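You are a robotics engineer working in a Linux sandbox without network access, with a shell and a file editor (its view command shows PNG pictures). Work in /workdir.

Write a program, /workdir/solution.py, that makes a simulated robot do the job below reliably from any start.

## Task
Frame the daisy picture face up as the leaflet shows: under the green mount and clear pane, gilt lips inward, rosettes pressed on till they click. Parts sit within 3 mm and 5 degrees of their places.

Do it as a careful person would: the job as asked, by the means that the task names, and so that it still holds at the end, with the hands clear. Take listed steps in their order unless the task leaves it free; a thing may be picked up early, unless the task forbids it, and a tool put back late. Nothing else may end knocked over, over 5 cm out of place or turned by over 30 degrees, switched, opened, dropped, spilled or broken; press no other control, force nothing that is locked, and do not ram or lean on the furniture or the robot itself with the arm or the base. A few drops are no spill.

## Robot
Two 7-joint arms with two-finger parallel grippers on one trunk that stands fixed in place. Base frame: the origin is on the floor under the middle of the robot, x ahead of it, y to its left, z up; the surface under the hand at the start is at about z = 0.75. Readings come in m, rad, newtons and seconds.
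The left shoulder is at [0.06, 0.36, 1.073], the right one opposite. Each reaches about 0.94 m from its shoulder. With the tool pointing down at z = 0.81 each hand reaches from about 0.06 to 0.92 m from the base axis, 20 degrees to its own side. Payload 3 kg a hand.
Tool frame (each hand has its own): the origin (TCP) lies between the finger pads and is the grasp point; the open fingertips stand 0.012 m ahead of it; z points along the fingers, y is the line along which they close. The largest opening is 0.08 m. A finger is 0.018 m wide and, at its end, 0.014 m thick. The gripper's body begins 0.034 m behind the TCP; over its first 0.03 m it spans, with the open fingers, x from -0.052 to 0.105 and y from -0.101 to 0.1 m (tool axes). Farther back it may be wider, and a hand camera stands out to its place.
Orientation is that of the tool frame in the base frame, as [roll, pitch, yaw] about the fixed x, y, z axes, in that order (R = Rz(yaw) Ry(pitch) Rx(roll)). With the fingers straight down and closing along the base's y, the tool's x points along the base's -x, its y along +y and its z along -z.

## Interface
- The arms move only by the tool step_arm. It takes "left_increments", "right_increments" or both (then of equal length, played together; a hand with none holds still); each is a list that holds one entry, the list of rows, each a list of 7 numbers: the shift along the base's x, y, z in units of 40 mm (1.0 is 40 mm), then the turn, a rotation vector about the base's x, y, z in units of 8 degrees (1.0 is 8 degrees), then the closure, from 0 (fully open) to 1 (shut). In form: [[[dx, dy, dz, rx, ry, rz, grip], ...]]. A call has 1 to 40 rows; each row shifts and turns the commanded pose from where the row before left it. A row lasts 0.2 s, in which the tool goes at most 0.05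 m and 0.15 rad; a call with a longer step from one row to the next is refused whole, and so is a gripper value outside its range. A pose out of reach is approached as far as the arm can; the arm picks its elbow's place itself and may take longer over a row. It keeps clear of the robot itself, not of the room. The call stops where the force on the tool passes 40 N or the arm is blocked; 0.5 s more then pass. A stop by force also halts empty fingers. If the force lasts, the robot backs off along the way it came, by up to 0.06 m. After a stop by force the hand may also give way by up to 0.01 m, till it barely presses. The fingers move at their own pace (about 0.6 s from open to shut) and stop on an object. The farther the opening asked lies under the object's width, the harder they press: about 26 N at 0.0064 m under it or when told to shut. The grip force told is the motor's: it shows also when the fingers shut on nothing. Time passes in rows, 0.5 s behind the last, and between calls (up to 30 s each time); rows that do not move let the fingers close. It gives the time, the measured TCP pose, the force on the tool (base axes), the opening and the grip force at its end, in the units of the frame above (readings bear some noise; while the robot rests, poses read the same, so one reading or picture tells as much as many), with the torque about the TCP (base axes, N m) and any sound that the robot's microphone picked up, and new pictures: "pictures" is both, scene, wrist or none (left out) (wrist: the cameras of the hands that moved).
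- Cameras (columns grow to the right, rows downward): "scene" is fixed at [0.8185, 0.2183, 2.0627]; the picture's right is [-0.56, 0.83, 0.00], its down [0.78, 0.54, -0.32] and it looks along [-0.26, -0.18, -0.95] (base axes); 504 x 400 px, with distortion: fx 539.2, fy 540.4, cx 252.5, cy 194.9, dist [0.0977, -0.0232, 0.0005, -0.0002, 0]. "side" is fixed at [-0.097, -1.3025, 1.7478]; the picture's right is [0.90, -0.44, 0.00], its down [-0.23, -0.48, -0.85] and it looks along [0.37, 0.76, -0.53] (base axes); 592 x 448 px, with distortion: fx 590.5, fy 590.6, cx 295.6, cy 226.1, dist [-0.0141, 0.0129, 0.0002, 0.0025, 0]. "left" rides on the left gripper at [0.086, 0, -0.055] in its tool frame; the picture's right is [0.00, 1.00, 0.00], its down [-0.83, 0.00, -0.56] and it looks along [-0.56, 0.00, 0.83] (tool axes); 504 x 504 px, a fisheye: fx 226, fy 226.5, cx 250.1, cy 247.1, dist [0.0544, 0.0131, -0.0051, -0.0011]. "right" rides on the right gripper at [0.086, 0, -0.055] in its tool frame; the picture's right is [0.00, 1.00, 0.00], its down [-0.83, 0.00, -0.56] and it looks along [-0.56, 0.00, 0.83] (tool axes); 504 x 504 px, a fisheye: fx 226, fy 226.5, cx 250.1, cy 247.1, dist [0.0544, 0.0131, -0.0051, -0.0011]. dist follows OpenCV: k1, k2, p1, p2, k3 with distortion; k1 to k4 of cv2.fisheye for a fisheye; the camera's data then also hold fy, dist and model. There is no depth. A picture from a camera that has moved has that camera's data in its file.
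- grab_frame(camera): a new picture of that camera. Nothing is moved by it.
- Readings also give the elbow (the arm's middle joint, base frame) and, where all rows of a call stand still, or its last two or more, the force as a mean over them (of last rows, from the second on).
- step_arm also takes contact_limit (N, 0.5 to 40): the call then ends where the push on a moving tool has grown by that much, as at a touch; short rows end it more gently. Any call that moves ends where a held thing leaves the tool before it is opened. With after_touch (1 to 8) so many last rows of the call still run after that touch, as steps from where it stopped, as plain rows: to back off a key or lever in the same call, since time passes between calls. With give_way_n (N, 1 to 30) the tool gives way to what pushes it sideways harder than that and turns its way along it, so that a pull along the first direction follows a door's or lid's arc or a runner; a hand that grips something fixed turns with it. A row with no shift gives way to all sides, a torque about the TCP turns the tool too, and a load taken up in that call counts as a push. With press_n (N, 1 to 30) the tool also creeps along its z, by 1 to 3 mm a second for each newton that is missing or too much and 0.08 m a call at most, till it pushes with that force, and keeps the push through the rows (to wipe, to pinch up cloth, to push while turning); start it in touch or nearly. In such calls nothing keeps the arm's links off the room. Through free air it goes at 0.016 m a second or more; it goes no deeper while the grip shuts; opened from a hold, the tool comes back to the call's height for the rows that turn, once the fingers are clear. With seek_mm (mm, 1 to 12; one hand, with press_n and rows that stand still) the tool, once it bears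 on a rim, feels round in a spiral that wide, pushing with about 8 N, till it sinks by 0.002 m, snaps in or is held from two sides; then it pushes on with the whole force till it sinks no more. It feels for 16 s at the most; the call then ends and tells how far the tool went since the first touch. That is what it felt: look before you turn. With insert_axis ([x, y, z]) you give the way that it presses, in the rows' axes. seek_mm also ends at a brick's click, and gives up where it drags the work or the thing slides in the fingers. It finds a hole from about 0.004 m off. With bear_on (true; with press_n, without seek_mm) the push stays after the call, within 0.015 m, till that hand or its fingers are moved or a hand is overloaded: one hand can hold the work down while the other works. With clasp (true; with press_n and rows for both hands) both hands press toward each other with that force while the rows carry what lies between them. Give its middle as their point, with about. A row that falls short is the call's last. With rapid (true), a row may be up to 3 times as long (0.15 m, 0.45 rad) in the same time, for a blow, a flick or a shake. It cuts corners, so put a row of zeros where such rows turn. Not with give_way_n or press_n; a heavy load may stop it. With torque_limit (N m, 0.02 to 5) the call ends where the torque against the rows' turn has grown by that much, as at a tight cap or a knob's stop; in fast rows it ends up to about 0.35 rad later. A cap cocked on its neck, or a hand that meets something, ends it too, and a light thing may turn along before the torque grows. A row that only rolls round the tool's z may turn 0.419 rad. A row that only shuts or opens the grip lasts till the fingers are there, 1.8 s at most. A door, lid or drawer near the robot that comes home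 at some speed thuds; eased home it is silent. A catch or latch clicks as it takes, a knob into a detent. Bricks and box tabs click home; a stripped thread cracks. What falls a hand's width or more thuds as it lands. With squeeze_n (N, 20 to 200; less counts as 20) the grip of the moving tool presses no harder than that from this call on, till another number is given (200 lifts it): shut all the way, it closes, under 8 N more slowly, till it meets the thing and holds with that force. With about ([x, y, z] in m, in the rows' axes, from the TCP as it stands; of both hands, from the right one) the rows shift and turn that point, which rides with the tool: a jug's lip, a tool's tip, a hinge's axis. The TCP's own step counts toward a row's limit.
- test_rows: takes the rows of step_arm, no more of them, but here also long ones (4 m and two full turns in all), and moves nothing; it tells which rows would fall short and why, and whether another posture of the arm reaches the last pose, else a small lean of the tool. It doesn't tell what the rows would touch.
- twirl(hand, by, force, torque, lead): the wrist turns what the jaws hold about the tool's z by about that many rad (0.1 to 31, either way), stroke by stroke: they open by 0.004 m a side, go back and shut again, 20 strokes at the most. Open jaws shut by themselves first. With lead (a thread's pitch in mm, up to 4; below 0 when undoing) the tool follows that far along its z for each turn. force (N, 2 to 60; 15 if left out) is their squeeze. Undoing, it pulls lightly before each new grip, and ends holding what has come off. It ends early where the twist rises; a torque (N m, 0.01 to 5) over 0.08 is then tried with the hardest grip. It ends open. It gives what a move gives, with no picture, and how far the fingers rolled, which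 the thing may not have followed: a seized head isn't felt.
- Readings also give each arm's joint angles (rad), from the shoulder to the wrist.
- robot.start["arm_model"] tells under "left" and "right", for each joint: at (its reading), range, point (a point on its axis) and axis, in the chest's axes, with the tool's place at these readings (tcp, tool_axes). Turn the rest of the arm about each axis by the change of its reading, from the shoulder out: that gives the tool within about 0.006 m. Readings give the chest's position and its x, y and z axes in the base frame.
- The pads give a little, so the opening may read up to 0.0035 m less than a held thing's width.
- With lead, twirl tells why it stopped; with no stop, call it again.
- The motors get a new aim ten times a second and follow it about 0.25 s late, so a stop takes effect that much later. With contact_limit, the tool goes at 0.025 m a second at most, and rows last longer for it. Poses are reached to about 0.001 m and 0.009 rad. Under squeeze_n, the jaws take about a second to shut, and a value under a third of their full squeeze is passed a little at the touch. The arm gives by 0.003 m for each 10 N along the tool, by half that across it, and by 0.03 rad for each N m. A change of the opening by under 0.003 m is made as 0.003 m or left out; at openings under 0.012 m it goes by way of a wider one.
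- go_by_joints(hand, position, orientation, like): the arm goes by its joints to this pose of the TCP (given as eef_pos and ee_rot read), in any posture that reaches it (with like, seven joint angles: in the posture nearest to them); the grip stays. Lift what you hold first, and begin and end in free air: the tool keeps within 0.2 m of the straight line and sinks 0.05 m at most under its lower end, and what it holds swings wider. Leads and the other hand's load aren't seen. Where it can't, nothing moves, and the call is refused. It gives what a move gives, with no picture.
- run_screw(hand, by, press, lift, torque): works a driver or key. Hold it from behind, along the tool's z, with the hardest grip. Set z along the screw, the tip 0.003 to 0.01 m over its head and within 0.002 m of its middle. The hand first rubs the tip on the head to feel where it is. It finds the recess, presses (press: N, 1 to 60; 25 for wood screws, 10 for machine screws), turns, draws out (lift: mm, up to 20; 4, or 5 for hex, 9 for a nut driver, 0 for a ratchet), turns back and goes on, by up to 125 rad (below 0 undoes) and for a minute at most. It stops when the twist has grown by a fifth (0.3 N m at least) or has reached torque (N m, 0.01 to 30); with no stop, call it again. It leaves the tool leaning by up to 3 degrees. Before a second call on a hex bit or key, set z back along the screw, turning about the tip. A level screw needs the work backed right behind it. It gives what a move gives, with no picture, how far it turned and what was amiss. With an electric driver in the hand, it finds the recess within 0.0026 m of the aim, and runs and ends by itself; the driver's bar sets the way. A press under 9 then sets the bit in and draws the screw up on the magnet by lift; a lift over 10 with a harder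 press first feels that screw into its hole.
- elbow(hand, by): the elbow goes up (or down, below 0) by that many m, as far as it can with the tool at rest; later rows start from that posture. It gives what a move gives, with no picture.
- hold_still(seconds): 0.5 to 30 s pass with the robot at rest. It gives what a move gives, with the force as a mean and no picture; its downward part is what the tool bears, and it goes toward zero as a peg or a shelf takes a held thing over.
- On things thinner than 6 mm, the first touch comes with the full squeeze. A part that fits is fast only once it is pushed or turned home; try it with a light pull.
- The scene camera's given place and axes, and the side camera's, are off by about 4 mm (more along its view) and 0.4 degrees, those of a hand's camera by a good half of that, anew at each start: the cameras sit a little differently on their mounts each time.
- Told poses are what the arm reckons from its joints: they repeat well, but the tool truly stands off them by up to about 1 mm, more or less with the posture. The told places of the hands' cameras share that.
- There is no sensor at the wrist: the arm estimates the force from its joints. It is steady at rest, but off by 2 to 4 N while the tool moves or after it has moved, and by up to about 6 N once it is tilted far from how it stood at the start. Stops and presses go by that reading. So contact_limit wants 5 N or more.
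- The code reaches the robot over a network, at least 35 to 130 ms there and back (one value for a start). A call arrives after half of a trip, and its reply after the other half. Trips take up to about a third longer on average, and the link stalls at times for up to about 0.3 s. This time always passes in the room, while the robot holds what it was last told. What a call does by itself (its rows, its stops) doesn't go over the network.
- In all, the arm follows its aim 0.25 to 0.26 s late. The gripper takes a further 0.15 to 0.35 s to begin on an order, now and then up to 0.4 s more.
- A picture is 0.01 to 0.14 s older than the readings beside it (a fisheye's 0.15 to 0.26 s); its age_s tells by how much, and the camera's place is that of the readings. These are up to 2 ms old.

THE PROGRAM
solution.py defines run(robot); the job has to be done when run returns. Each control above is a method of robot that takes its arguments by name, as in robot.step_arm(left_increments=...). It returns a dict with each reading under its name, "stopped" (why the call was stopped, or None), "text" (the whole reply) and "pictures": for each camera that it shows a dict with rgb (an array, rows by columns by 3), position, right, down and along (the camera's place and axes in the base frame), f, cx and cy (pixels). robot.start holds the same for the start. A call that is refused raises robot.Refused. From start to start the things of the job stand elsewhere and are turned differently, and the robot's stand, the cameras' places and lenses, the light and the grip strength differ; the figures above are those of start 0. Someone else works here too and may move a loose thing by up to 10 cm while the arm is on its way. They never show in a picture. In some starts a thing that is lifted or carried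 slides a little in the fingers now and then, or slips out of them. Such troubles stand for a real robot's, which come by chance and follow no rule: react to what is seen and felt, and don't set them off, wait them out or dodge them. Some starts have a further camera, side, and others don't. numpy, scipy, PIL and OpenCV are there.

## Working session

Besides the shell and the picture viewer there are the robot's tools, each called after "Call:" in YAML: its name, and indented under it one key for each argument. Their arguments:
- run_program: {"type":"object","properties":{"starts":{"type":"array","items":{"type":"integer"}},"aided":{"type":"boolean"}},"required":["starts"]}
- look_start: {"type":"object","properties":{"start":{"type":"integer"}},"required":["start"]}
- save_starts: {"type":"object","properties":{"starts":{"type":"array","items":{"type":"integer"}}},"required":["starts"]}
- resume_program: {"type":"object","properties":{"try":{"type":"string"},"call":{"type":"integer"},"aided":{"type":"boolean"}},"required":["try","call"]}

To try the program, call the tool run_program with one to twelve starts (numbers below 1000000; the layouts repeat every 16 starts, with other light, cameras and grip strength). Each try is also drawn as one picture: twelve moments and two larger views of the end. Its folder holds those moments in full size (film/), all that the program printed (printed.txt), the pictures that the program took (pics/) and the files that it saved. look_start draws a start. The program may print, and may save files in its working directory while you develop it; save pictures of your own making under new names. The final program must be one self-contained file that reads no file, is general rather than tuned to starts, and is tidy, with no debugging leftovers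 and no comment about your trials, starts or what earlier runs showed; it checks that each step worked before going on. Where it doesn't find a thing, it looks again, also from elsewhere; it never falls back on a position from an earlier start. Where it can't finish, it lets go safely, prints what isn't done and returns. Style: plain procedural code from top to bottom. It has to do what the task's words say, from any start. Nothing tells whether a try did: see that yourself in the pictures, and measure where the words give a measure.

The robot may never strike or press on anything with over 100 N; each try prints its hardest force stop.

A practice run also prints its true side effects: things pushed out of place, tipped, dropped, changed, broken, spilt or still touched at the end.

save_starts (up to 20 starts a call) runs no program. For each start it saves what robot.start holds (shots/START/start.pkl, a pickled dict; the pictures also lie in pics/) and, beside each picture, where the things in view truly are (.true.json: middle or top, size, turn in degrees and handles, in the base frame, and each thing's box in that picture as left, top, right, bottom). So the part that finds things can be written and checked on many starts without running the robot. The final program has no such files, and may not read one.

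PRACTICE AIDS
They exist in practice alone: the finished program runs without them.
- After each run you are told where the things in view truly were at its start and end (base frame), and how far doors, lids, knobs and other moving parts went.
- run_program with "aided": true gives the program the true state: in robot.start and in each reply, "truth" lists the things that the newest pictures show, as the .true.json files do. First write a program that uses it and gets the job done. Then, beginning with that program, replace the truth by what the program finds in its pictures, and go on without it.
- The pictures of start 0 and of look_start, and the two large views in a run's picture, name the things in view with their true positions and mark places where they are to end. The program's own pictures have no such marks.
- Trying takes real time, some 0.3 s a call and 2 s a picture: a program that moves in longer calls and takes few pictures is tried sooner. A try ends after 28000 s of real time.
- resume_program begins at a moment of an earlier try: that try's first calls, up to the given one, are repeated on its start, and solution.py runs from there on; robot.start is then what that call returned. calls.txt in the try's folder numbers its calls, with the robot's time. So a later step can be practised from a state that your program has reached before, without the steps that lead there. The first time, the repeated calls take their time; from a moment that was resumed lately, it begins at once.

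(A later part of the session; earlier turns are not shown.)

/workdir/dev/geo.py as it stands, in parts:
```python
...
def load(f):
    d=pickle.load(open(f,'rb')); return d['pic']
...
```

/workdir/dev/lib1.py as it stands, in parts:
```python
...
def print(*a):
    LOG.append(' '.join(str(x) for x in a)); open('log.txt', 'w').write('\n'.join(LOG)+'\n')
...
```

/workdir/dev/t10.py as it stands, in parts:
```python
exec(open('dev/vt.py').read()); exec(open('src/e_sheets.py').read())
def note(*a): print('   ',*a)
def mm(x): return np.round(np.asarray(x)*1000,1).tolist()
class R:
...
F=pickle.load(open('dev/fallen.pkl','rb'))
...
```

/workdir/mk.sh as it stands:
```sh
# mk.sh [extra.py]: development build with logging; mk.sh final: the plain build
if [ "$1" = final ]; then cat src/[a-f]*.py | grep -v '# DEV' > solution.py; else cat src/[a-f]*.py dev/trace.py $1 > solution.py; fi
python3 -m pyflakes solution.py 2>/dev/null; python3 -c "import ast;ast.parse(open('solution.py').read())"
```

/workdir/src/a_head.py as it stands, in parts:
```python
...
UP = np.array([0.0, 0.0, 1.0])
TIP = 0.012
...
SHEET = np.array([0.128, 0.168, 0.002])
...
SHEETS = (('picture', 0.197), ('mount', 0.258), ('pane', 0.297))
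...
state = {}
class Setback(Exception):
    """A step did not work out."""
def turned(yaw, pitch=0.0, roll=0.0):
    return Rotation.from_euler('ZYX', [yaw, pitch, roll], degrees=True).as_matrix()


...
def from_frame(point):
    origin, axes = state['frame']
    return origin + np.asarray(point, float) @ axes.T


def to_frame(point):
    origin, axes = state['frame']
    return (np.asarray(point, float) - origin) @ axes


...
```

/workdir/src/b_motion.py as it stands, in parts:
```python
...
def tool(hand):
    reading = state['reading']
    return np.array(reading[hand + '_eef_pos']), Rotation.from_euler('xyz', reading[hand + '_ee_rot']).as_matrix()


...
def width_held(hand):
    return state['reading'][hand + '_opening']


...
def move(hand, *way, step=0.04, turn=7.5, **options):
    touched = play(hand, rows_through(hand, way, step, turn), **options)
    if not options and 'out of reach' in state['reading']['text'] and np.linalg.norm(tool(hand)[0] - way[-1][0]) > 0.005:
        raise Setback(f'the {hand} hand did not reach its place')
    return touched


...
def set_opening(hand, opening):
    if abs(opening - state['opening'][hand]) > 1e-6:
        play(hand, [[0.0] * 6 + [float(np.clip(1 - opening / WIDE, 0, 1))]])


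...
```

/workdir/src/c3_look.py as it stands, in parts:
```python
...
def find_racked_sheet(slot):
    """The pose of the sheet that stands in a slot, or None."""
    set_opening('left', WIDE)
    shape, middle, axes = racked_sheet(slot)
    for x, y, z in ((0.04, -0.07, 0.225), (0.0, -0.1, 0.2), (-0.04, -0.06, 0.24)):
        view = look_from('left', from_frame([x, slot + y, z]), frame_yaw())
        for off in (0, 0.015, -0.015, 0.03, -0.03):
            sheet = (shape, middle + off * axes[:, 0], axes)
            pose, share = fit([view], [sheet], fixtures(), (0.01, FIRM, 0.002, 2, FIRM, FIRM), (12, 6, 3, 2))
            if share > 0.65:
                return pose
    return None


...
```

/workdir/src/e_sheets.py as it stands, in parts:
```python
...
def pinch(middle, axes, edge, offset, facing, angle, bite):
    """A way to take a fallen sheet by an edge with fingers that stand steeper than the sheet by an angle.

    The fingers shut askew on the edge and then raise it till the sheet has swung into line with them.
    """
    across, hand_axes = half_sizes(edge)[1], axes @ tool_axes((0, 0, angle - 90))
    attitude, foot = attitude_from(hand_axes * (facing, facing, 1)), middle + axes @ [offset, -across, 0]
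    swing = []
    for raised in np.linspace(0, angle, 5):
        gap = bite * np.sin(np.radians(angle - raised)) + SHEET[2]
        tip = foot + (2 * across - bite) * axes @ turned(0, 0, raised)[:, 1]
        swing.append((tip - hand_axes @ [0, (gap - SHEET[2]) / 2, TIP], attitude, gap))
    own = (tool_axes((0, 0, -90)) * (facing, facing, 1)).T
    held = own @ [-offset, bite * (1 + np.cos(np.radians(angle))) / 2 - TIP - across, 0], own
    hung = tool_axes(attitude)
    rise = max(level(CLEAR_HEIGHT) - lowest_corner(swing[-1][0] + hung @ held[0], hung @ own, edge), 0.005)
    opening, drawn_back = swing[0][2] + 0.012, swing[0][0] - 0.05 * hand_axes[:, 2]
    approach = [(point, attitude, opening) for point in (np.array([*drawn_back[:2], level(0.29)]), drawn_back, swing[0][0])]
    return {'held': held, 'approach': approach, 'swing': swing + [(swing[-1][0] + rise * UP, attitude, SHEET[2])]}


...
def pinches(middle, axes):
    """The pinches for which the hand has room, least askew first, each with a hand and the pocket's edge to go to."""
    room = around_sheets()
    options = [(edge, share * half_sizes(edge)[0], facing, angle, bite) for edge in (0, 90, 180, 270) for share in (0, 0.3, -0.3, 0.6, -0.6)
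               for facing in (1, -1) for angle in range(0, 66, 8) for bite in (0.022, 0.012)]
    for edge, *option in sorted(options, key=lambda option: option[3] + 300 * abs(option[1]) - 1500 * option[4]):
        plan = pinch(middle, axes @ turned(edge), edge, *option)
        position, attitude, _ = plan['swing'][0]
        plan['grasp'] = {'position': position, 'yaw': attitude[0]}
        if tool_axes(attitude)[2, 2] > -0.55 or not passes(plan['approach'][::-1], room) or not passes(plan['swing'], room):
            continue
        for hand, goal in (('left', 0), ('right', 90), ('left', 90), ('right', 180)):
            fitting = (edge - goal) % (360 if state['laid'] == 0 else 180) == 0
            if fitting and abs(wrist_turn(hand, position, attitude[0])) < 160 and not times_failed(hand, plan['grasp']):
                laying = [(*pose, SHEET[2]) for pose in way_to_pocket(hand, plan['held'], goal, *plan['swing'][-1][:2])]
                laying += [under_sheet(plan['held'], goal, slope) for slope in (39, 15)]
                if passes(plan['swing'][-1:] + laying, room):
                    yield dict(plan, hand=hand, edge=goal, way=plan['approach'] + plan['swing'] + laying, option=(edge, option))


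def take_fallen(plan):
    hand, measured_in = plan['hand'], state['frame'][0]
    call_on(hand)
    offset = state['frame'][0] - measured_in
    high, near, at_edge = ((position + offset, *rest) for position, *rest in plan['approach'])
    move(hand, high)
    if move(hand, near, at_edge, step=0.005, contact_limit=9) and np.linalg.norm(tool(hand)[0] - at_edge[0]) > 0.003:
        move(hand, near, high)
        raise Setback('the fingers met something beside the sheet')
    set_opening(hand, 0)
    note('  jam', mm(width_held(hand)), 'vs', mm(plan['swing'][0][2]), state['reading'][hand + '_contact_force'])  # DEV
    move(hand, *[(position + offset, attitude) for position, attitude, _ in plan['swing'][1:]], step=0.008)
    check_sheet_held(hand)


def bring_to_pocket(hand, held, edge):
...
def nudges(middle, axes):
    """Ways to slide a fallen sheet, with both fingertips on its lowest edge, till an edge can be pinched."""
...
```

Call:
run_program:
  starts: [20,28,23,27,16,15,19,17]
  aided: true

```text
start 20: the program ran to its end; ended at 793 s after 313 calls; force stops 0; side effects: none; picture: runs/018_start20/film.png
truly, at the start (base frame, m): frame back middle [0.575, -0.08, 0.775], turned -90.0 degrees; finished daisy picture middle [0.565, 0.118, 0.851], turned 90.0 degrees; window mount middle [0.565, 0.174, 0.851], turned -90.0 degrees; acrylic pane middle [0.565, 0.218, 0.851], turned 90.0 degrees; long frame rail middle [0.645, -0.342, 0.769], turned 94.0 degrees; long frame rail middle [0.565, -0.342, 0.769], turned 88.0 degrees; short frame rail middle [0.514, -0.298, 0.769], turned -77.0 degrees; short frame rail middle [0.465, -0.315, 0.769], turned -90.0 degrees; corner rosette middle [0.461, 0.282, 0.756], turned -51.0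 degrees; corner rosette middle [0.434, -0.06, 0.768], turned -176.0 degrees; corner rosette middle [0.417, -0.321, 0.768], turned 166.0 degrees; corner rosette middle [0.398, -0.123, 0.764], turned 105.0 degrees; framing drawing board middle [0.665, -0.08, 0.773], turned -90.0 degrees; leaflet middle [0.822, -0.08, 0.895], turned -90.0 degrees
truly, at the end (base frame, m): frame back middle [0.575, -0.081, 0.775], turned -90.0 degrees; finished daisy picture middle [0.575, -0.082, 0.769], turned -90.0 degrees; window mount middle [0.564, 0.178, 0.866], turned -90.0 degrees; acrylic pane middle [0.565, 0.223, 0.851], turned -90.0 degrees; long frame rail middle [0.645, -0.342, 0.769], turned 94.0 degrees; long frame rail middle [0.565, -0.342, 0.769], turned 88.0 degrees; short frame rail middle [0.514, -0.298, 0.769], turned -77.0 degrees; short frame rail middle [0.465, -0.315, 0.769], turned -90.0 degrees; corner rosette middle [0.461, 0.282, 0.756], turned -51.0 degrees; corner rosette middle [0.434, -0.06, 0.768], turned -176.0 degrees; corner rosette middle [0.417, -0.321, 0.768], turned 166.0 degrees; corner rosette middle [0.398, -0.123, 0.764], turned 106.0 degrees
Setback: the part slipped out of the fingers
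Setback: there is no way to take the fallen sheet
Setback: there is no way to take the fallen sheet
Setback: there is no way to take the fallen sheet
Setback: there is no way to take the fallen sheet
Setback: there is no way to take the fallen sheet
Setback: there is no way to take the fallen sheet
Setback: there is no way to take the fallen sheet
Setback: there is no way to take the fallen sheet
Setback: there is no way to take the fallen sheet
Setback: there is no way to take the fallen sheet
Setback: there is no way to take the fallen sheet
Setback: there is no way to take the fallen sheet
Not put in place: mount, pane, long rail, long rail, short rail, short rail, rosette, rosette, rosette, rosette

start 28: the program ran to its end; ended at 885 s after 415 calls; force stops 0; side effects: none; picture: runs/018_start28/film.png
truly, at the start (base frame, m): frame back middle [0.525, -0.08, 0.775], turned -90.0 degrees; finished daisy picture middle [0.515, 0.119, 0.851], turned 90.0 degrees; window mount middle [0.515, 0.174, 0.851], turned -90.0 degrees; acrylic pane middle [0.515, 0.219, 0.851], turned 90.0 degrees; long frame rail middle [0.645, -0.37, 0.769], turned 41.0 degrees; long frame rail middle [0.525, -0.315, 0.769], turned -90.0 degrees; short frame rail middle [0.456, -0.354, 0.769], turned 78.0 degrees; short frame rail middle [0.344, -0.314, 0.757], turned -90.0 degrees; corner rosette middle [0.391, 0.104, 0.768], turned -76.0 degrees; corner rosette middle [0.349, -0.037, 0.765], turned 59.0 degrees; corner rosette middle [0.359, -0.121, 0.768], turned -110.0 degrees; corner rosette middle [0.479, -0.22, 0.768], turned 52.0 degrees; leaflet middle [0.772, -0.08, 0.895], turned -90.0 degrees; framing drawing board middle [0.615, -0.08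, 0.773], turned -90.0 degrees
truly, at the end (base frame, m): frame back middle [0.525, -0.08, 0.775], turned -90.0 degrees; finished daisy picture middle [0.483, 0.102, 0.807], turned -90.0 degrees; window mount middle [0.515, 0.176, 0.851], turned -90.0 degrees; acrylic pane middle [0.515, 0.219, 0.851], turned 90.0 degrees; long frame rail middle [0.645, -0.37, 0.769], turned 41.0 degrees; long frame rail middle [0.525, -0.315, 0.769], turned -90.0 degrees; short frame rail middle [0.456, -0.354, 0.769], turned 78.0 degrees; short frame rail middle [0.344, -0.314, 0.757], turned -90.0 degrees; corner rosette middle [0.391, 0.104, 0.768], turned -76.0 degrees; corner rosette middle [0.349, -0.037, 0.765], turned 59.0 degrees; corner rosette middle [0.359, -0.121, 0.768], turned -110.0 degrees; corner rosette middle [0.479, -0.22, 0.768], turned 52.0 degrees; daisy card set middle [0.64, -0.757, 0.759], turned -93.0 degrees
Setback: the part slipped out of the fingers
Setback: the fingers met something beside the sheet
Setback: the fingers met something beside the sheet
Setback: the fingers met something beside the sheet
Setback: the fingers met something beside the sheet
Setback: the fingers met something beside the sheet
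Setback: the fingers met something beside the sheet
Setback: the fingers met something beside the sheet
Setback: the fingers met something beside the sheet
Setback: the fingers met something beside the sheet
Setback: the fingers met something beside the sheet
Setback: the fingers met something beside the sheet
Setback: the fingers met something beside the sheet
Not put in place: picture, mount, pane, long rail, long rail, short rail, short rail, rosette, rosette, rosette, rosette

start 23: the program ran to its end; ended at 194 s after 103 calls; force stops 0; side effects: none; picture: runs/018_start23/film.png
truly, at the start (base frame, m): frame back middle [0.475, -0.03, 0.775], turned -90.0 degrees; finished daisy picture middle [0.465, 0.169, 0.851], turned 90.0 degrees; window mount middle [0.465, 0.224, 0.851], turned -90.0 degrees; acrylic pane middle [0.465, 0.269, 0.851], turned 90.0 degrees; long frame rail middle [0.585, -0.311, 0.769], turned 95.0 degrees; long frame rail middle [0.475, -0.265, 0.769], turned -90.0 degrees; short frame rail middle [0.42, -0.265, 0.769], turned -90.0 degrees; short frame rail middle [0.326, -0.27, 0.769], turned 123.0 degrees; corner rosette middle [0.508, 0.116, 0.768], turned 94.0 degrees; corner rosette middle [0.298, 0.03, 0.764], turned -90.0 degrees; corner rosette middle [0.341, -0.061, 0.768], turned -90.0 degrees; corner rosette middle [0.368, -0.358, 0.768], turned -138.0 degrees; leaflet middle [0.722, -0.03, 0.895], turned -90.0 degrees; framing drawing board middle [0.565, -0.03, 0.773], turned -90.0 degrees
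truly, at the end (base frame, m): frame back middle [0.475, -0.031, 0.775], turned -90.0 degrees; finished daisy picture middle [0.475, -0.031, 0.769], turned -90.0 degrees; window mount middle [0.465, 0.225, 0.851], turned -90.0 degrees; acrylic pane middle [0.465, 0.269, 0.851], turned 90.0 degrees; long frame rail middle [0.585, -0.311, 0.769], turned 95.0 degrees; long frame rail middle [0.475, -0.265, 0.769], turned -90.0 degrees; short frame rail middle [0.42, -0.265, 0.769], turned -90.0 degrees; short frame rail middle [0.326, -0.27, 0.769], turned 123.0 degrees; corner rosette middle [0.508, 0.116, 0.768], turned 94.0 degrees; corner rosette middle [0.298, 0.03, 0.764], turned -90.0 degrees; corner rosette middle [0.341, -0.061, 0.768], turned -90.0 degrees; corner rosette middle [0.368, -0.358, 0.768], turned -138.0 degrees; daisy card set middle [0.59, -0.707, 0.759], turned -93.0 degrees; red paint tin middle [0.69, -0.707, 0.76], turned -87.0 degrees; teal gift box left front ear middle [0.609, -0.809, 0.751], turned to 0.0 degrees (shut 90.0, open 0.0)
truly, parts that move: teal gift box left front ear turns from 90 (shut) to 0 (open) degrees: 0 at the start, 0 to 0 on the way, 0 at the end
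Setback: the part slipped out of the fingers
RECOVERED

start 27: the program ran to its end; ended at 1061 s after 451 calls; force stops 0; side effects: none; picture: runs/018_start27/film.png
truly, at the start (base frame, m): frame back middle [0.475, -0.08, 0.775], turned -90.0 degrees; finished daisy picture middle [0.465, 0.119, 0.851], turned 90.0 degrees; window mount middle [0.465, 0.174, 0.851], turned -90.0 degrees; acrylic pane middle [0.465, 0.219, 0.851], turned 90.0 degrees; long frame rail middle [0.589, -0.243, 0.769], turned 89.0 degrees; long frame rail middle [0.475, -0.315, 0.769], turned -90.0 degrees; short frame rail middle [0.42, -0.315, 0.769], turned -90.0 degrees; short frame rail middle [0.348, -0.328, 0.769], turned -123.0 degrees; corner rosette middle [0.528, 0.085, 0.768], turned 44.0 degrees; corner rosette middle [0.326, -0.224, 0.768], turned 112.0 degrees; corner rosette middle [0.306, -0.082, 0.768], turned 173.0 degrees; corner rosette middle [0.347, -0.011, 0.768], turned -162.0 degrees; leaflet middle [0.722, -0.08, 0.895], turned -90.0 degrees; framing drawing board middle [0.565, -0.08, 0.773], turned -90.0 degrees
truly, at the end (base frame, m): frame back middle [0.475, -0.08, 0.775], turned -90.0 degrees; finished daisy picture middle [0.49, 0.021, 0.782], turned -107.0 degrees; window mount middle [0.465, 0.175, 0.851], turned -90.0 degrees; acrylic pane middle [0.465, 0.219, 0.851], turned 90.0 degrees; long frame rail middle [0.589, -0.243, 0.769], turned 89.0 degrees; long frame rail middle [0.475, -0.315, 0.769], turned -90.0 degrees; short frame rail middle [0.42, -0.315, 0.769], turned -90.0 degrees; short frame rail middle [0.348, -0.328, 0.769], turned -123.0 degrees; corner rosette middle [0.528, 0.085, 0.768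], turned 44.0 degrees; corner rosette middle [0.326, -0.224, 0.768], turned 112.0 degrees; corner rosette middle [0.306, -0.082, 0.768], turned 173.0 degrees; corner rosette middle [0.347, -0.011, 0.768], turned -162.0 degrees; daisy card set middle [0.59, -0.757, 0.759], turned -93.0 degrees
Setback: the part slipped out of the fingers
Setback: the fingers did not shut on the sheet
Setback: the fingers did not shut on the sheet
Setback: the fingers did not shut on the sheet
Setback: the fingers did not shut on the sheet
Setback: the fingers did not shut on the sheet
Setback: the fingers did not shut on the sheet
Setback: the fingers met something beside the sheet
Setback: the fingers did not shut on the sheet
Setback: the fingers did not shut on the sheet
Setback: the fingers met something beside the sheet
Setback: the fingers met something beside the sheet
Setback: the fingers did not shut on the sheet
Not put in place: picture, mount, pane, long rail, long rail, short rail, short rail, rosette, rosette, rosette, rosette

start 16: the program ran to its end; ended at 868 s after 385 calls; force stops 0; side effects: none; picture: runs/018_start16/film.png
truly, at the start (base frame, m): frame back middle [0.625, -0.03, 0.775], turned -90.0 degrees; finished daisy picture middle [0.615, 0.169, 0.851], turned 90.0 degrees; window mount middle [0.615, 0.224, 0.851], turned -90.0 degrees; acrylic pane middle [0.615, 0.269, 0.851], turned 90.0 degrees; long frame rail middle [0.68, -0.265, 0.769], turned -90.0 degrees; long frame rail middle [0.518, -0.358, 0.769], turned 176.0 degrees; short frame rail middle [0.563, -0.221, 0.769], turned -100.0 degrees; short frame rail middle [0.515, -0.265, 0.769], turned -90.0 degrees; corner rosette middle [0.446, 0.095, 0.763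], turned -108.0 degrees; corner rosette middle [0.447, -0.065, 0.764], turned 141.0 degrees; corner rosette middle [0.634, -0.236, 0.768], turned 4.0 degrees; corner rosette middle [0.467, -0.182, 0.768], turned 103.0 degrees; framing drawing board middle [0.715, -0.03, 0.773], turned -90.0 degrees; leaflet middle [0.872, -0.03, 0.895], turned -90.0 degrees
truly, at the end (base frame, m): frame back middle [0.626, -0.031, 0.775], turned -90.0 degrees; finished daisy picture middle [0.625, -0.031, 0.769], turned -90.0 degrees; window mount middle [0.626, -0.031, 0.771], turned -90.0 degrees; acrylic pane middle [0.645, 0.371, 0.758], turned -94.0 degrees; long frame rail middle [0.68, -0.265, 0.769], turned -90.0 degrees; long frame rail middle [0.518, -0.358, 0.769], turned 176.0 degrees; short frame rail middle [0.563, -0.221, 0.769], turned -100.0 degrees; short frame rail middle [0.515, -0.265, 0.769], turned -90.0 degrees; corner rosette middle [0.446, 0.095, 0.763], turned -108.0 degrees; corner rosette middle [0.447, -0.065, 0.764], turned 141.0 degrees; corner rosette middle [0.634, -0.236, 0.768], turned 4.0 degrees; corner rosette middle [0.467, -0.182, 0.768], turned 103.0 degrees
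Setback: the part slipped out of the fingers
Setback: the fingers met something beside the sheet
Setback: the fingers met something beside the sheet
Setback: the fingers did not shut on the sheet
Setback: there is no way to take the fallen sheet
Setback: there is no way to take the fallen sheet
Setback: there is no way to take the fallen sheet
Setback: there is no way to take the fallen sheet
Setback: there is no way to take the fallen sheet
Setback: there is no way to take the fallen sheet
Setback: there is no way to take the fallen sheet
Setback: there is no way to take the fallen sheet
Setback: there is no way to take the fallen sheet
Not put in place: pane, long rail, long rail, short rail, short rail, rosette, rosette, rosette, rosette

start 15: the program ran to its end; ended at 586 s after 342 calls; force stops 1, the hardest at 40 N; side effects: none; picture: runs/018_start15/film.png
truly, at the start (base frame, m): frame back middle [0.675, -0.03, 0.775], turned -90.0 degrees; finished daisy picture middle [0.665, 0.169, 0.851], turned 90.0 degrees; window mount middle [0.665, 0.224, 0.851], turned -90.0 degrees; acrylic pane middle [0.665, 0.269, 0.851], turned 90.0 degrees; long frame rail middle [0.73, -0.265, 0.769], turned -90.0 degrees; long frame rail middle [0.675, -0.265, 0.769], turned -90.0 degrees; short frame rail middle [0.571, -0.207, 0.769], turned -19.0 degrees; short frame rail middle [0.559, -0.327, 0.769], turned 91.0 degrees; corner rosette middle [0.518, 0.056, 0.768], turned 85.0 degrees; corner rosette middle [0.498, 0.008, 0.764], turned -157.0 degrees; corner rosette middle [0.51, -0.087, 0.768], turned 148.0 degrees; corner rosette middle [0.626, -0.276, 0.768], turned 12.0 degrees
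truly, at the end (base frame, m): frame back middle [0.674, -0.031, 0.775], turned -90.0 degrees; finished daisy picture middle [0.674, -0.031, 0.769], turned -90.0 degrees; window mount middle [0.674, -0.031, 0.771], turned -90.0 degrees; acrylic pane middle [0.665, 0.148, 0.794], turned -93.0 degrees; long frame rail middle [0.73, -0.265, 0.769], turned -90.0 degrees; long frame rail middle [0.675, -0.265, 0.769], turned -90.0 degrees; short frame rail middle [0.571, -0.207, 0.769], turned -19.0 degrees; short frame rail middle [0.559, -0.327, 0.769], turned 91.0 degrees; corner rosette middle [0.518, 0.056, 0.768], turned 85.0 degrees; corner rosette middle [0.497, 0.008, 0.764], turned -157.0 degrees; corner rosette middle [0.51, -0.087, 0.768], turned 148.0 degrees; corner rosette middle [0.626, -0.276, 0.768], turned 12.0 degrees
Setback: the part slipped out of the fingers
Setback: the fingers did not shut on the sheet
Setback: the fingers did not shut on the sheet
Setback: the fingers met something beside the sheet
Setback: the fingers did not shut on the sheet
Setback: the fingers met something beside the sheet
Setback: the fingers did not shut on the sheet
Setback: the fingers did not shut on the sheet
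Setback: the fingers did not shut on the sheet
Setback: the fingers did not shut on the sheet
Setback: the fingers did not shut on the sheet
Setback: the fingers did not shut on the sheet
Setback: the fingers met something beside the sheet
Not put in place: pane, long rail, long rail, short rail, short rail, rosette, rosette, rosette, rosette

start 19: the program ran to its end; ended at 1049 s after 495 calls; force stops 0; side effects: none; picture: runs/018_start19/film.png
truly, at the start (base frame, m): frame back middle [0.525, 0.07, 0.775], turned -90.0 degrees; finished daisy picture middle [0.515, 0.269, 0.851], turned 90.0 degrees; window mount middle [0.515, 0.324, 0.851], turned -90.0 degrees; acrylic pane middle [0.515, 0.369, 0.851], turned 90.0 degrees; long frame rail middle [0.628, -0.239, 0.769], turned 20.0 degrees; long frame rail middle [0.525, -0.165, 0.769], turned -90.0 degrees; short frame rail middle [0.457, -0.152, 0.769], turned -124.0 degrees; short frame rail middle [0.361, -0.208, 0.769], turned 107.0 degrees; corner rosette middle [0.396, 0.233, 0.768], turned 26.0 degrees; corner rosette middle [0.384, -0.022, 0.768], turned -180.0 degrees; corner rosette middle [0.464, -0.067, 0.768], turned 86.0 degrees; corner rosette middle [0.347, -0.114, 0.763], turned -151.0 degrees; leaflet middle [0.772, 0.07, 0.895], turned -90.0 degrees; framing drawing board middle [0.615, 0.07, 0.773], turned -90.0 degrees
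truly, at the end (base frame, m): frame back middle [0.521, 0.043, 0.775], turned -89.0 degrees; finished daisy picture middle [0.52, 0.043, 0.769], turned -89.0 degrees; window mount middle [0.545, 0.241, 0.782], turned -87.0 degrees; acrylic pane middle [0.525, 0.055, 0.781], turned -90.0 degrees; long frame rail middle [0.631, -0.262, 0.769], turned 21.0 degrees; long frame rail middle [0.526, -0.191, 0.769], turned -89.0 degrees; short frame rail middle [0.458, -0.18, 0.769], turned -123.0 degrees; short frame rail middle [0.363, -0.238, 0.769], turned 109.0 degrees; corner rosette middle [0.388, 0.204, 0.768], turned 27.0 degrees; corner rosette middle [0.382, -0.051, 0.768], turned -178.0 degrees; corner rosette middle [0.463, -0.094, 0.768], turned 88.0 degrees; corner rosette middle [0.334, -0.124, 0.756], turned -169.0 degrees; daisy card set middle [0.64, -0.607, 0.759], turned -93.0 degrees; teal gift box left front ear middle [0.659, -0.709, 0.751], turned to 0.0 degrees (shut 90.0, open 0.0); red paint tin middle [0.74, -0.607, 0.76], turned -87.0 degrees
truly, parts that move: teal gift box left front ear turns from 90 (shut) to 0 (open) degrees: 0 at the start, 0 to 0 on the way, 0 at the end
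Setback: the part slipped out of the fingers
Setback: the fingers met something beside the sheet
Setback: the fingers met something beside the sheet
Setback: the fingers met something beside the sheet
Setback: the fingers met something beside the sheet
Setback: the fingers did not shut on the sheet
Setback: the mount does not lie flat in the pocket
Setback: the fingers did not shut on the sheet
Setback: the fingers did not shut on the sheet
Setback: the mount does not lie flat in the pocket
Setback: the fingers did not shut on the sheet
Setback: the fingers did not shut on the sheet
Setback: there is no way to take the fallen sheet
Not put in place: mount, pane, long rail, long rail, short rail, short rail, rosette, rosette, rosette, rosette

start 17: the program ran to its end; ended at 161 s after 85 calls; force stops 0; side effects: none; picture: runs/018_start17/film.png
truly, at the start (base frame, m): frame back middle [0.525, 0.02, 0.775], turned -90.0 degrees; finished daisy picture middle [0.515, 0.219, 0.851], turned 90.0 degrees; window mount middle [0.515, 0.274, 0.851], turned -90.0 degrees; acrylic pane middle [0.515, 0.319, 0.851], turned 90.0 degrees; long frame rail middle [0.649, -0.228, 0.769], turned 171.0 degrees; long frame rail middle [0.545, -0.119, 0.769], turned 4.0 degrees; short frame rail middle [0.47, -0.215, 0.769], turned -90.0 degrees; short frame rail middle [0.381, -0.194, 0.769], turned 125.0 degrees; corner rosette middle [0.365, 0.166, 0.768], turned 109.0 degrees; corner rosette middle [0.349, 0.069, 0.765], turned -86.0 degrees; corner rosette middle [0.367, -0.007, 0.768], turned -172.0 degrees; corner rosette middle [0.375, -0.075, 0.768], turned -132.0 degrees; leaflet middle [0.772, 0.02, 0.895], turned -90.0 degrees; framing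 drawing board middle [0.615, 0.02, 0.773], turned -90.0 degrees
truly, at the end (base frame, m): frame back middle [0.525, 0.019, 0.775], turned -90.0 degrees; finished daisy picture middle [0.525, 0.019, 0.769], turned -90.0 degrees; window mount middle [0.515, 0.274, 0.851], turned -90.0 degrees; acrylic pane middle [0.515, 0.319, 0.851], turned 90.0 degrees; long frame rail middle [0.649, -0.228, 0.769], turned 171.0 degrees; long frame rail middle [0.545, -0.119, 0.769], turned 4.0 degrees; short frame rail middle [0.47, -0.215, 0.769], turned -90.0 degrees; short frame rail middle [0.381, -0.194, 0.769], turned 125.0 degrees; corner rosette middle [0.365, 0.166, 0.768], turned 109.0 degrees; corner rosette middle [0.349, 0.069, 0.765], turned -86.0 degrees; corner rosette middle [0.367, -0.007, 0.768], turned -172.0 degrees; corner rosette middle [0.375, -0.075, 0.768], turned -132.0 degrees; daisy card set middle [0.64, -0.657, 0.759], turned -93.0 degrees; teal gift box left front ear middle [0.659, -0.759, 0.751], turned to 0.0 degrees (shut 90.0, open 0.0)
truly, parts that move: teal gift box left front ear turns from 90 (shut) to 0 (open) degrees: 0 at the start, 0 to 0 on the way, 0 at the end
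Setback: the part slipped out of the fingers
RECOVERED
```

```bash
cd /workdir && for s in 20 28 27 16 15 19; do echo "== $s"; sed -n '/CASE/p;/DROPPED/,$p' runs/018_start$s/log.txt | grep -v "racked False\|felt\|follow\|lay_sheet\|  free" | head -13 | cut -c1-170; done
```

```text
== 20
   0.0 CASE [1.0, 9.0]
 154.5 DROPPED at [-10.5, 249.0, 195.9] [ -0.   0. -15.]
 154.5 RAISE move Setback('the part slipped out of the fingers')
 177.9   fallen 0.93 0.79 [-11.8, 259.5, 97.9] [-0.2  0.1 55.9]
 187.9 RAISE next_step Setback('there is no way to take the fallen sheet')
 231.6   fallen 0.91 0.78 [-11.8, 259.7, 98.0] [-0.2  0.1 55.8]
 241.7 RAISE next_step Setback('there is no way to take the fallen sheet')
 286.1   fallen 0.92 0.78 [-11.7, 259.5, 97.9] [-0.2  0.1 55.7]
 296.2 RAISE next_step Setback('there is no way to take the fallen sheet')
 340.2   fallen 0.91 0.78 [-11.8, 259.5, 98.1] [-0.2  0.1 55.7]
 350.3 RAISE next_step Setback('there is no way to take the fallen sheet')
 396.4   fallen 0.93 0.78 [-11.8, 259.7, 97.8] [-0.1  0.2 55.9]
 408.7 RAISE next_step Setback('there is no way to take the fallen sheet')
== 28
   0.0 CASE [0.0, 12.0]
  95.9 DROPPED at [-9.4, 180.1, 195.0] [ -0.   0. -22.]
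  95.9 RAISE move Setback('the part slipped out of the fingers')
 125.8   fallen 0.89 0.78 [-9.4, 181.2, 37.9] [ 0.   0.3 30.9]
 136.7   pinch right 90 [9.0e+01 2.5e-02 1.0e+00 5.6e+01 2.2e-02] [ 90. -31. -34.]
 155.2    touch take_fallen [-8.0, -6.3, 9.7] [1.3, -0.8, 4.3]
 157.1 RAISE next_step Setback('the fingers met something beside the sheet')
 185.4   fallen 0.88 0.81 [-8.3, 181.1, 38.6] [-0.1  0.2 30.9]
 195.8   pinch right 90 [9.0e+01 5.0e-02 1.0e+00 5.6e+01 2.2e-02] [ 90. -31. -34.]
 212.9    touch take_fallen [-6.9, -5.0, 9.7] [-0.3, -2.4, 4.1]
 214.8 RAISE next_step Setback('the fingers met something beside the sheet')
 242.2   fallen 0.89 0.80 [-7.1, 181.4, 38.3] [-0.1  0.1 30.9]
 252.3   pinch left 90 [ 9.0e+01 -2.5e-02 -1.0e+00  6.4e+01  2.2e-02] [-90.  31.  26.]
== 27
   0.0 CASE [0.0, 16.0]
  96.4 DROPPED at [-3.7, 105.0, 194.5] [  1.   0. -22.]
  96.4 RAISE move Setback('the part slipped out of the fingers')
 122.7   fallen 0.96 0.98 [12.0, 118.8, 22.3] [-6.3 -4.3 10.6]
 133.5   pinch right 90 [9.0e+01 0.0e+00 1.0e+00 6.4e+01 2.2e-02] [ 85. -11. -30.]
 152.5   jam 0.0 vs 21.8 [1.0, -2.1, -0.6]
 157.3 RAISE next_step Setback('the fingers did not shut on the sheet')
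 189.5   fallen 0.97 0.99 [27.3, 117.4, 20.9] [-6.2 -6.4  7.8]
 199.8   pinch right 90 [9.0e+01 0.0e+00 1.0e+00 6.4e+01 2.2e-02] [ 85.  -8. -32.]
 217.4    touch take_fallen [-0.1, -0.8, 2.1] [0.8, -2.1, 1.1]
 219.4   jam 0.0 vs 21.8 [1.4, -2.3, 0.1]
 224.0 RAISE next_step Setback('the fingers did not shut on the sheet')
 256.9   fallen 0.96 0.98 [34.0, 117.4, 21.3] [-4.2 -6.6  7.6]
== 16
   0.0 CASE [2.0, 8.0]
 233.8 DROPPED at [-10.1, 300.3, 194.3] [  0.  -0. -11.]
 233.8 RAISE move Setback('the part slipped out of the fingers')
 260.9   fallen 0.88 0.78 [6.6, 385.9, 6.2] [ -5.   -0.1 -16.9]
 268.5   pinch left 0 [ 1.8e+02  0.0e+00 -1.0e+00  5.6e+01  2.2e-02] [-5. -0. 17.]
 283.9    touch take_fallen [0.1, -2.4, 10.9] [0.7, 0.9, 4.4]
 285.9 RAISE next_step Setback('the fingers met something beside the sheet')
 311.0   fallen 0.91 0.77 [7.4, 388.5, 5.8] [ -4.7   0.  -16.6]
 319.4   pinch left 0 [ 1.8e+02  1.9e-02 -1.0e+00  5.6e+01  2.2e-02] [-5.  0. 17.]
 336.5    touch take_fallen [-1.3, -2.4, 9.6] [-0.8, 0.6, 1.0]
 338.8 RAISE next_step Setback('the fingers met something beside the sheet')
 362.7   fallen 0.88 0.77 [14.5, 392.9, 5.9] [ -9.2  -0.  -16.3]
 371.2   pinch left 90 [ 9.0e+01 -2.5e-02 -1.0e+00  5.6e+01  2.2e-02] [-99. -16.  34.]
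== 15
   0.0 CASE [2.0, 18.0]
 224.6 DROPPED at [-3.7, 164.2, 195.9] [  0.   0. -22.]
 224.6 RAISE move Setback('the part slipped out of the fingers')
 240.7 racked ([22.8, 303.0, 83.0], np.float64(106.8))
 249.2 RAISE next_step Setback('the fingers did not shut on the sheet')
 262.8 racked ([21.9, 302.9, 83.0], np.float64(106.9))
 270.8 RAISE next_step Setback('the fingers did not shut on the sheet')
 294.5   fallen 0.90 1.00 [-8.1, 183.3, 26.5] [-0.6  0.1 16.3]
 303.1   pinch left 0 [0.0e+00 0.0e+00 1.0e+00 3.2e+01 2.2e-02] [ -1.   0. -42.]
 318.8    touch take_fallen [0.7, 10.8, 10.1] [-0.9, -0.2, 0.7]
 320.6 RAISE next_step Setback('the fingers met something beside the sheet')
 335.0 racked ([11.5, 303.0, 83.0], np.float64(106.7))
 343.5 RAISE next_step Setback('the fingers did not shut on the sheet')
== 19
   0.0 CASE [1.0, 15.0]
 157.6 DROPPED at [-7.9, 169.4, 194.1] [ -0.  -0. -22.]
 157.6 RAISE move Setback('the part slipped out of the fingers')
 179.7   fallen 0.94 1.00 [5.1, 192.5, 21.6] [ 1.4  9.3 10.5]
 189.3   pinch right 90 [ 9.0e+01 -2.5e-02  1.0e+00  4.8e+01  2.2e-02] [ 90. -10. -33.]
 207.6    touch take_fallen [-3.3, -1.9, 6.8] [-0.1, -3.7, 3.8]
 209.8 RAISE next_step Setback('the fingers met something beside the sheet')
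 235.1   fallen 0.98 1.00 [8.6, 195.8, 20.5] [ 4.9  9.3 10.7]
 244.6   pinch left 90 [ 9.0e+01 -2.5e-02  1.0e+00  4.8e+01  2.2e-02] [ 93. -11. -33.]
 261.2    touch take_fallen [-5.1, -0.4, 7.4] [-2.4, -3.1, 5.4]
 263.5 RAISE next_step Setback('the fingers met something beside the sheet')
 288.1   fallen 0.98 1.00 [11.4, 197.3, 20.4] [ 7.3  8.9 10.8]
 296.8   pinch left 90 [ 9.0e+01 -2.5e-02 -1.0e+00  5.6e+01  2.2e-02] [-84.  11.  25.]
```

```bash
cd /workdir && python3 - <<'E'
def sub(f,a,b):
    s=open(f).read(); assert s.count(a)==1,(f,a,s.count(a)); open(f,'w').write(s.replace(a,b))
sub('src/e_sheets.py',"tip - hand_axes @ [0, (gap - SHEET[2]) / 2, TIP]","tip + hand_axes @ [0, (gap - SHEET[2]) / 2, -TIP]")
sub('src/e_sheets.py',"""    move(hand, high)
    if move(hand, near, at_edge, step=0.005, contact_limit=9) and np.linalg.norm(tool(hand)[0] - at_edge[0]) > 0.003:
        move(hand, near, high)
        raise Setback('the fingers met something beside the sheet')
    set_opening(hand, 0)
""","""    move(hand, high)
    move(hand, (near[0] + 0.02 * UP, *near[1:]), step=0.02)
    move(hand, near, at_edge, step=0.005, contact_limit=9)
    if np.linalg.norm(tool(hand)[0] - at_edge[0]) < 0.003:
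        set_opening(hand, 0)
    if not 0.001 < width_held(hand) < at_edge[2] - 0.004:
        set_opening(hand, at_edge[2])
        move(hand, near, high, step=0.02)
        raise Setback('the fingers did not get hold of the fallen sheet')
""")
sub('src/c3_look.py',"            if share > 0.65:\n                return pose","            if share > 0.65 and abs(pose[1][2, 2]) < 0.1:\n                return pose")
E
cat > dev/t9b.py <<'E'
# collects fitted fallen poses from run logs
import re,glob,pickle,sys
exec(open('dev/t10.py').read().split('for run,pose')[0])
cases=[]
for run,pose in F.items():
    d=pickle.load(open(sorted(glob.glob(run+'/*_DROP.pkl'))[-1],'rb')); cases.append((run[5:],d,pose))
for run in sorted(sum((glob.glob('runs/%s_start*'%a) for a in sys.argv[1:]),[])):
    L=[l for l in open(run+'/log.txt') if ' fallen 0' in l or ' fallen 1' in l]
    if not L: continue
    v=[float(x) for x in re.findall(r'-?\d+\.?\d*',L[0].split('fallen')[1])]
    d=pickle.load(open(sorted(glob.glob(run+'/*_find_fallen_sheet.pkl'))[2],'rb')); state.update(d['state'])
    cases.append((run[5:],d,(from_frame(np.array(v[2:5])/1000),turned(*v[5:8]))))
for name,d,pose in cases:
    state.update(d['state'],reading=d['reading'],robot=R(),failed=[]); t0=time.time()
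    P=list(islice(pinches(*pose),1)); N=[] if P else list(islice(nudges(*pose),1))
    print(name,SHEETS[state['laid']][0],np.round(to_frame(pose[0])*1e3),np.round(Rotation.from_matrix(pose[1]).as_euler('ZYX',degrees=True)),'%.1fs'%(time.time()-t0),*['%s %d %s %s'%(p['hand'],p['edge'],np.round([p['option'][0],*p['option'][1]],3),np.round(p['swing'][0][1])) for p in P],*['NUDGE %s %s'%(p['hand'],mm(p['by'])) for p in N])
E
python3 dev/t9b.py 018
```

```text
015_start14 mount [-10. 275. 104.] [ 0.  0. 65.] 0.3s left 0 [0.    0.    1.    0.    0.012] [  0.   0. -25.]
015_start15 mount [ 12. 194.  20.] [ 0.  9. 10.] 0.7s right 90 [90.    -0.025  1.    56.     0.022] [ 89. -10. -25.]
015_start16 mount [-12. 252.  90.] [-0. -0. 51.] 2.7s right 90 [90.     0.     1.    64.     0.022] [ 90. -51. -26.]
015_start17 pane [ -6. 191.  30.] [-0. -0. -1.] 0.6s left 0 [ 0.     0.     1.    56.     0.022] [ -0.  -0. -35.]
015_start19 pane [-10. 385.   7.] [ -0.   0. -17.] 0.6s left 0 [180.      0.      1.     56.      0.022] [180.  -0. -17.]
015_start20 picture [-11. 227. 104.] [-0. -0. 64.] 0.9s left 0 [0.    0.    1.    8.    0.012] [ -0.  -0. -18.]
015_start21 pane [-23. 347.  15.] [ 11.   4. -20.] 0.7s left 0 [180.      0.      1.     48.      0.022] [-169.   -4.  -22.]
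015_start23 picture [  8. 186.  40.] [-9. -0. 32.] 0.9s right 90 [90.     0.025  1.    64.     0.012] [ 81. -32. -27.]
015_start24 pane [ -2. 399. -11.] [ 0.  0. -5.] 19.7s
015_start27 picture [-10. 133.  24.] [-6.  7. 10.] 0.6s right 90 [90.     0.025  1.    48.     0.022] [ 83.  -9. -35.]
015_start28 picture [-10. 181.  38.] [-0. -0. 31.] 0.4s right 90 [90.     0.05   1.    40.     0.022] [ 90. -31. -50.]
018_start15 pane [ -8. 183.  26.] [-1.  0. 16.] 0.2s left 0 [ 0.     0.     1.    32.     0.022] [ -1.   0. -42.]
018_start16 pane [  7. 386.   6.] [ -5.  -0. -17.] 0.5s left 0 [180.      0.      1.     56.      0.022] [175.   0. -17.]
018_start19 mount [  5. 193.  22.] [ 1.  9. 11.] 0.9s right 90 [90.    -0.025  1.    56.     0.022] [ 90. -10. -25.]
018_start20 mount [-12. 260.  98.] [-0.  0. 56.] 25.4s
018_start23 picture [-10. 228. 104.] [ 0.  0. 65.] 0.6s left 0 [0.    0.    1.    0.    0.012] [  0.   0. -25.]
018_start27 picture [ 12. 119.  22.] [-6. -4. 11.] 0.9s right 90 [90.     0.025  1.    64.     0.022] [ 85. -11. -30.]
018_start28 picture [ -9. 181.  38.] [ 0.  0. 31.] 0.4s right 90 [90.     0.05   1.    40.     0.022] [ 90. -31. -50.]
```

```bash
cd /workdir && sed -i 's/tool_axes(attitude)\[2, 2\] > -0.55/tool_axes(attitude)[2, 2] > -0.3/' src/e_sheets.py && python3 dev/t9b.py 018 | grep "start16\|start20\|start23\|start28" ; grep -q MOST_SETBACKS dev/x2.py || echo "MOST_SETBACKS = 3" >> dev/x2.py; rm -f dev/cases/*; i=10; for c in 1_9 0_12 0_16 2_8 2_18 1_15; do touch dev/cases/${i}_$c; i=$((i+1)); done; sh mk.sh dev/x2.py
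```

```text
015_start16 mount [-12. 252.  90.] [-0. -0. 51.] 0.8s left 90 [90.     0.    -1.    32.     0.022] [-90.  51.  58.]
015_start20 picture [-11. 227. 104.] [-0. -0. 64.] 1.0s left 0 [0.    0.    1.    8.    0.012] [ -0.  -0. -18.]
015_start23 picture [  8. 186.  40.] [-9. -0. 32.] 1.2s right 90 [90.     0.025  1.    64.     0.012] [ 81. -32. -27.]
015_start28 picture [-10. 181.  38.] [-0. -0. 31.] 0.6s right 90 [90.     0.05   1.    40.     0.022] [ 90. -31. -50.]
018_start16 pane [  7. 386.   6.] [ -5.  -0. -17.] 0.8s left 0 [180.      0.      1.     56.      0.022] [175.   0. -17.]
018_start20 mount [-12. 260.  98.] [-0.  0. 56.] 1.5s right 90 [90.     0.     1.    40.     0.022] [ 90. -56. -50.]
018_start23 picture [-10. 228. 104.] [ 0.  0. 65.] 0.6s left 0 [0.    0.    1.    0.    0.012] [  0.   0. -25.]
018_start28 picture [ -9. 181.  38.] [ 0.  0. 31.] 0.6s right 90 [90.     0.05   1.    40.     0.022] [ 90. -31. -50.]
```

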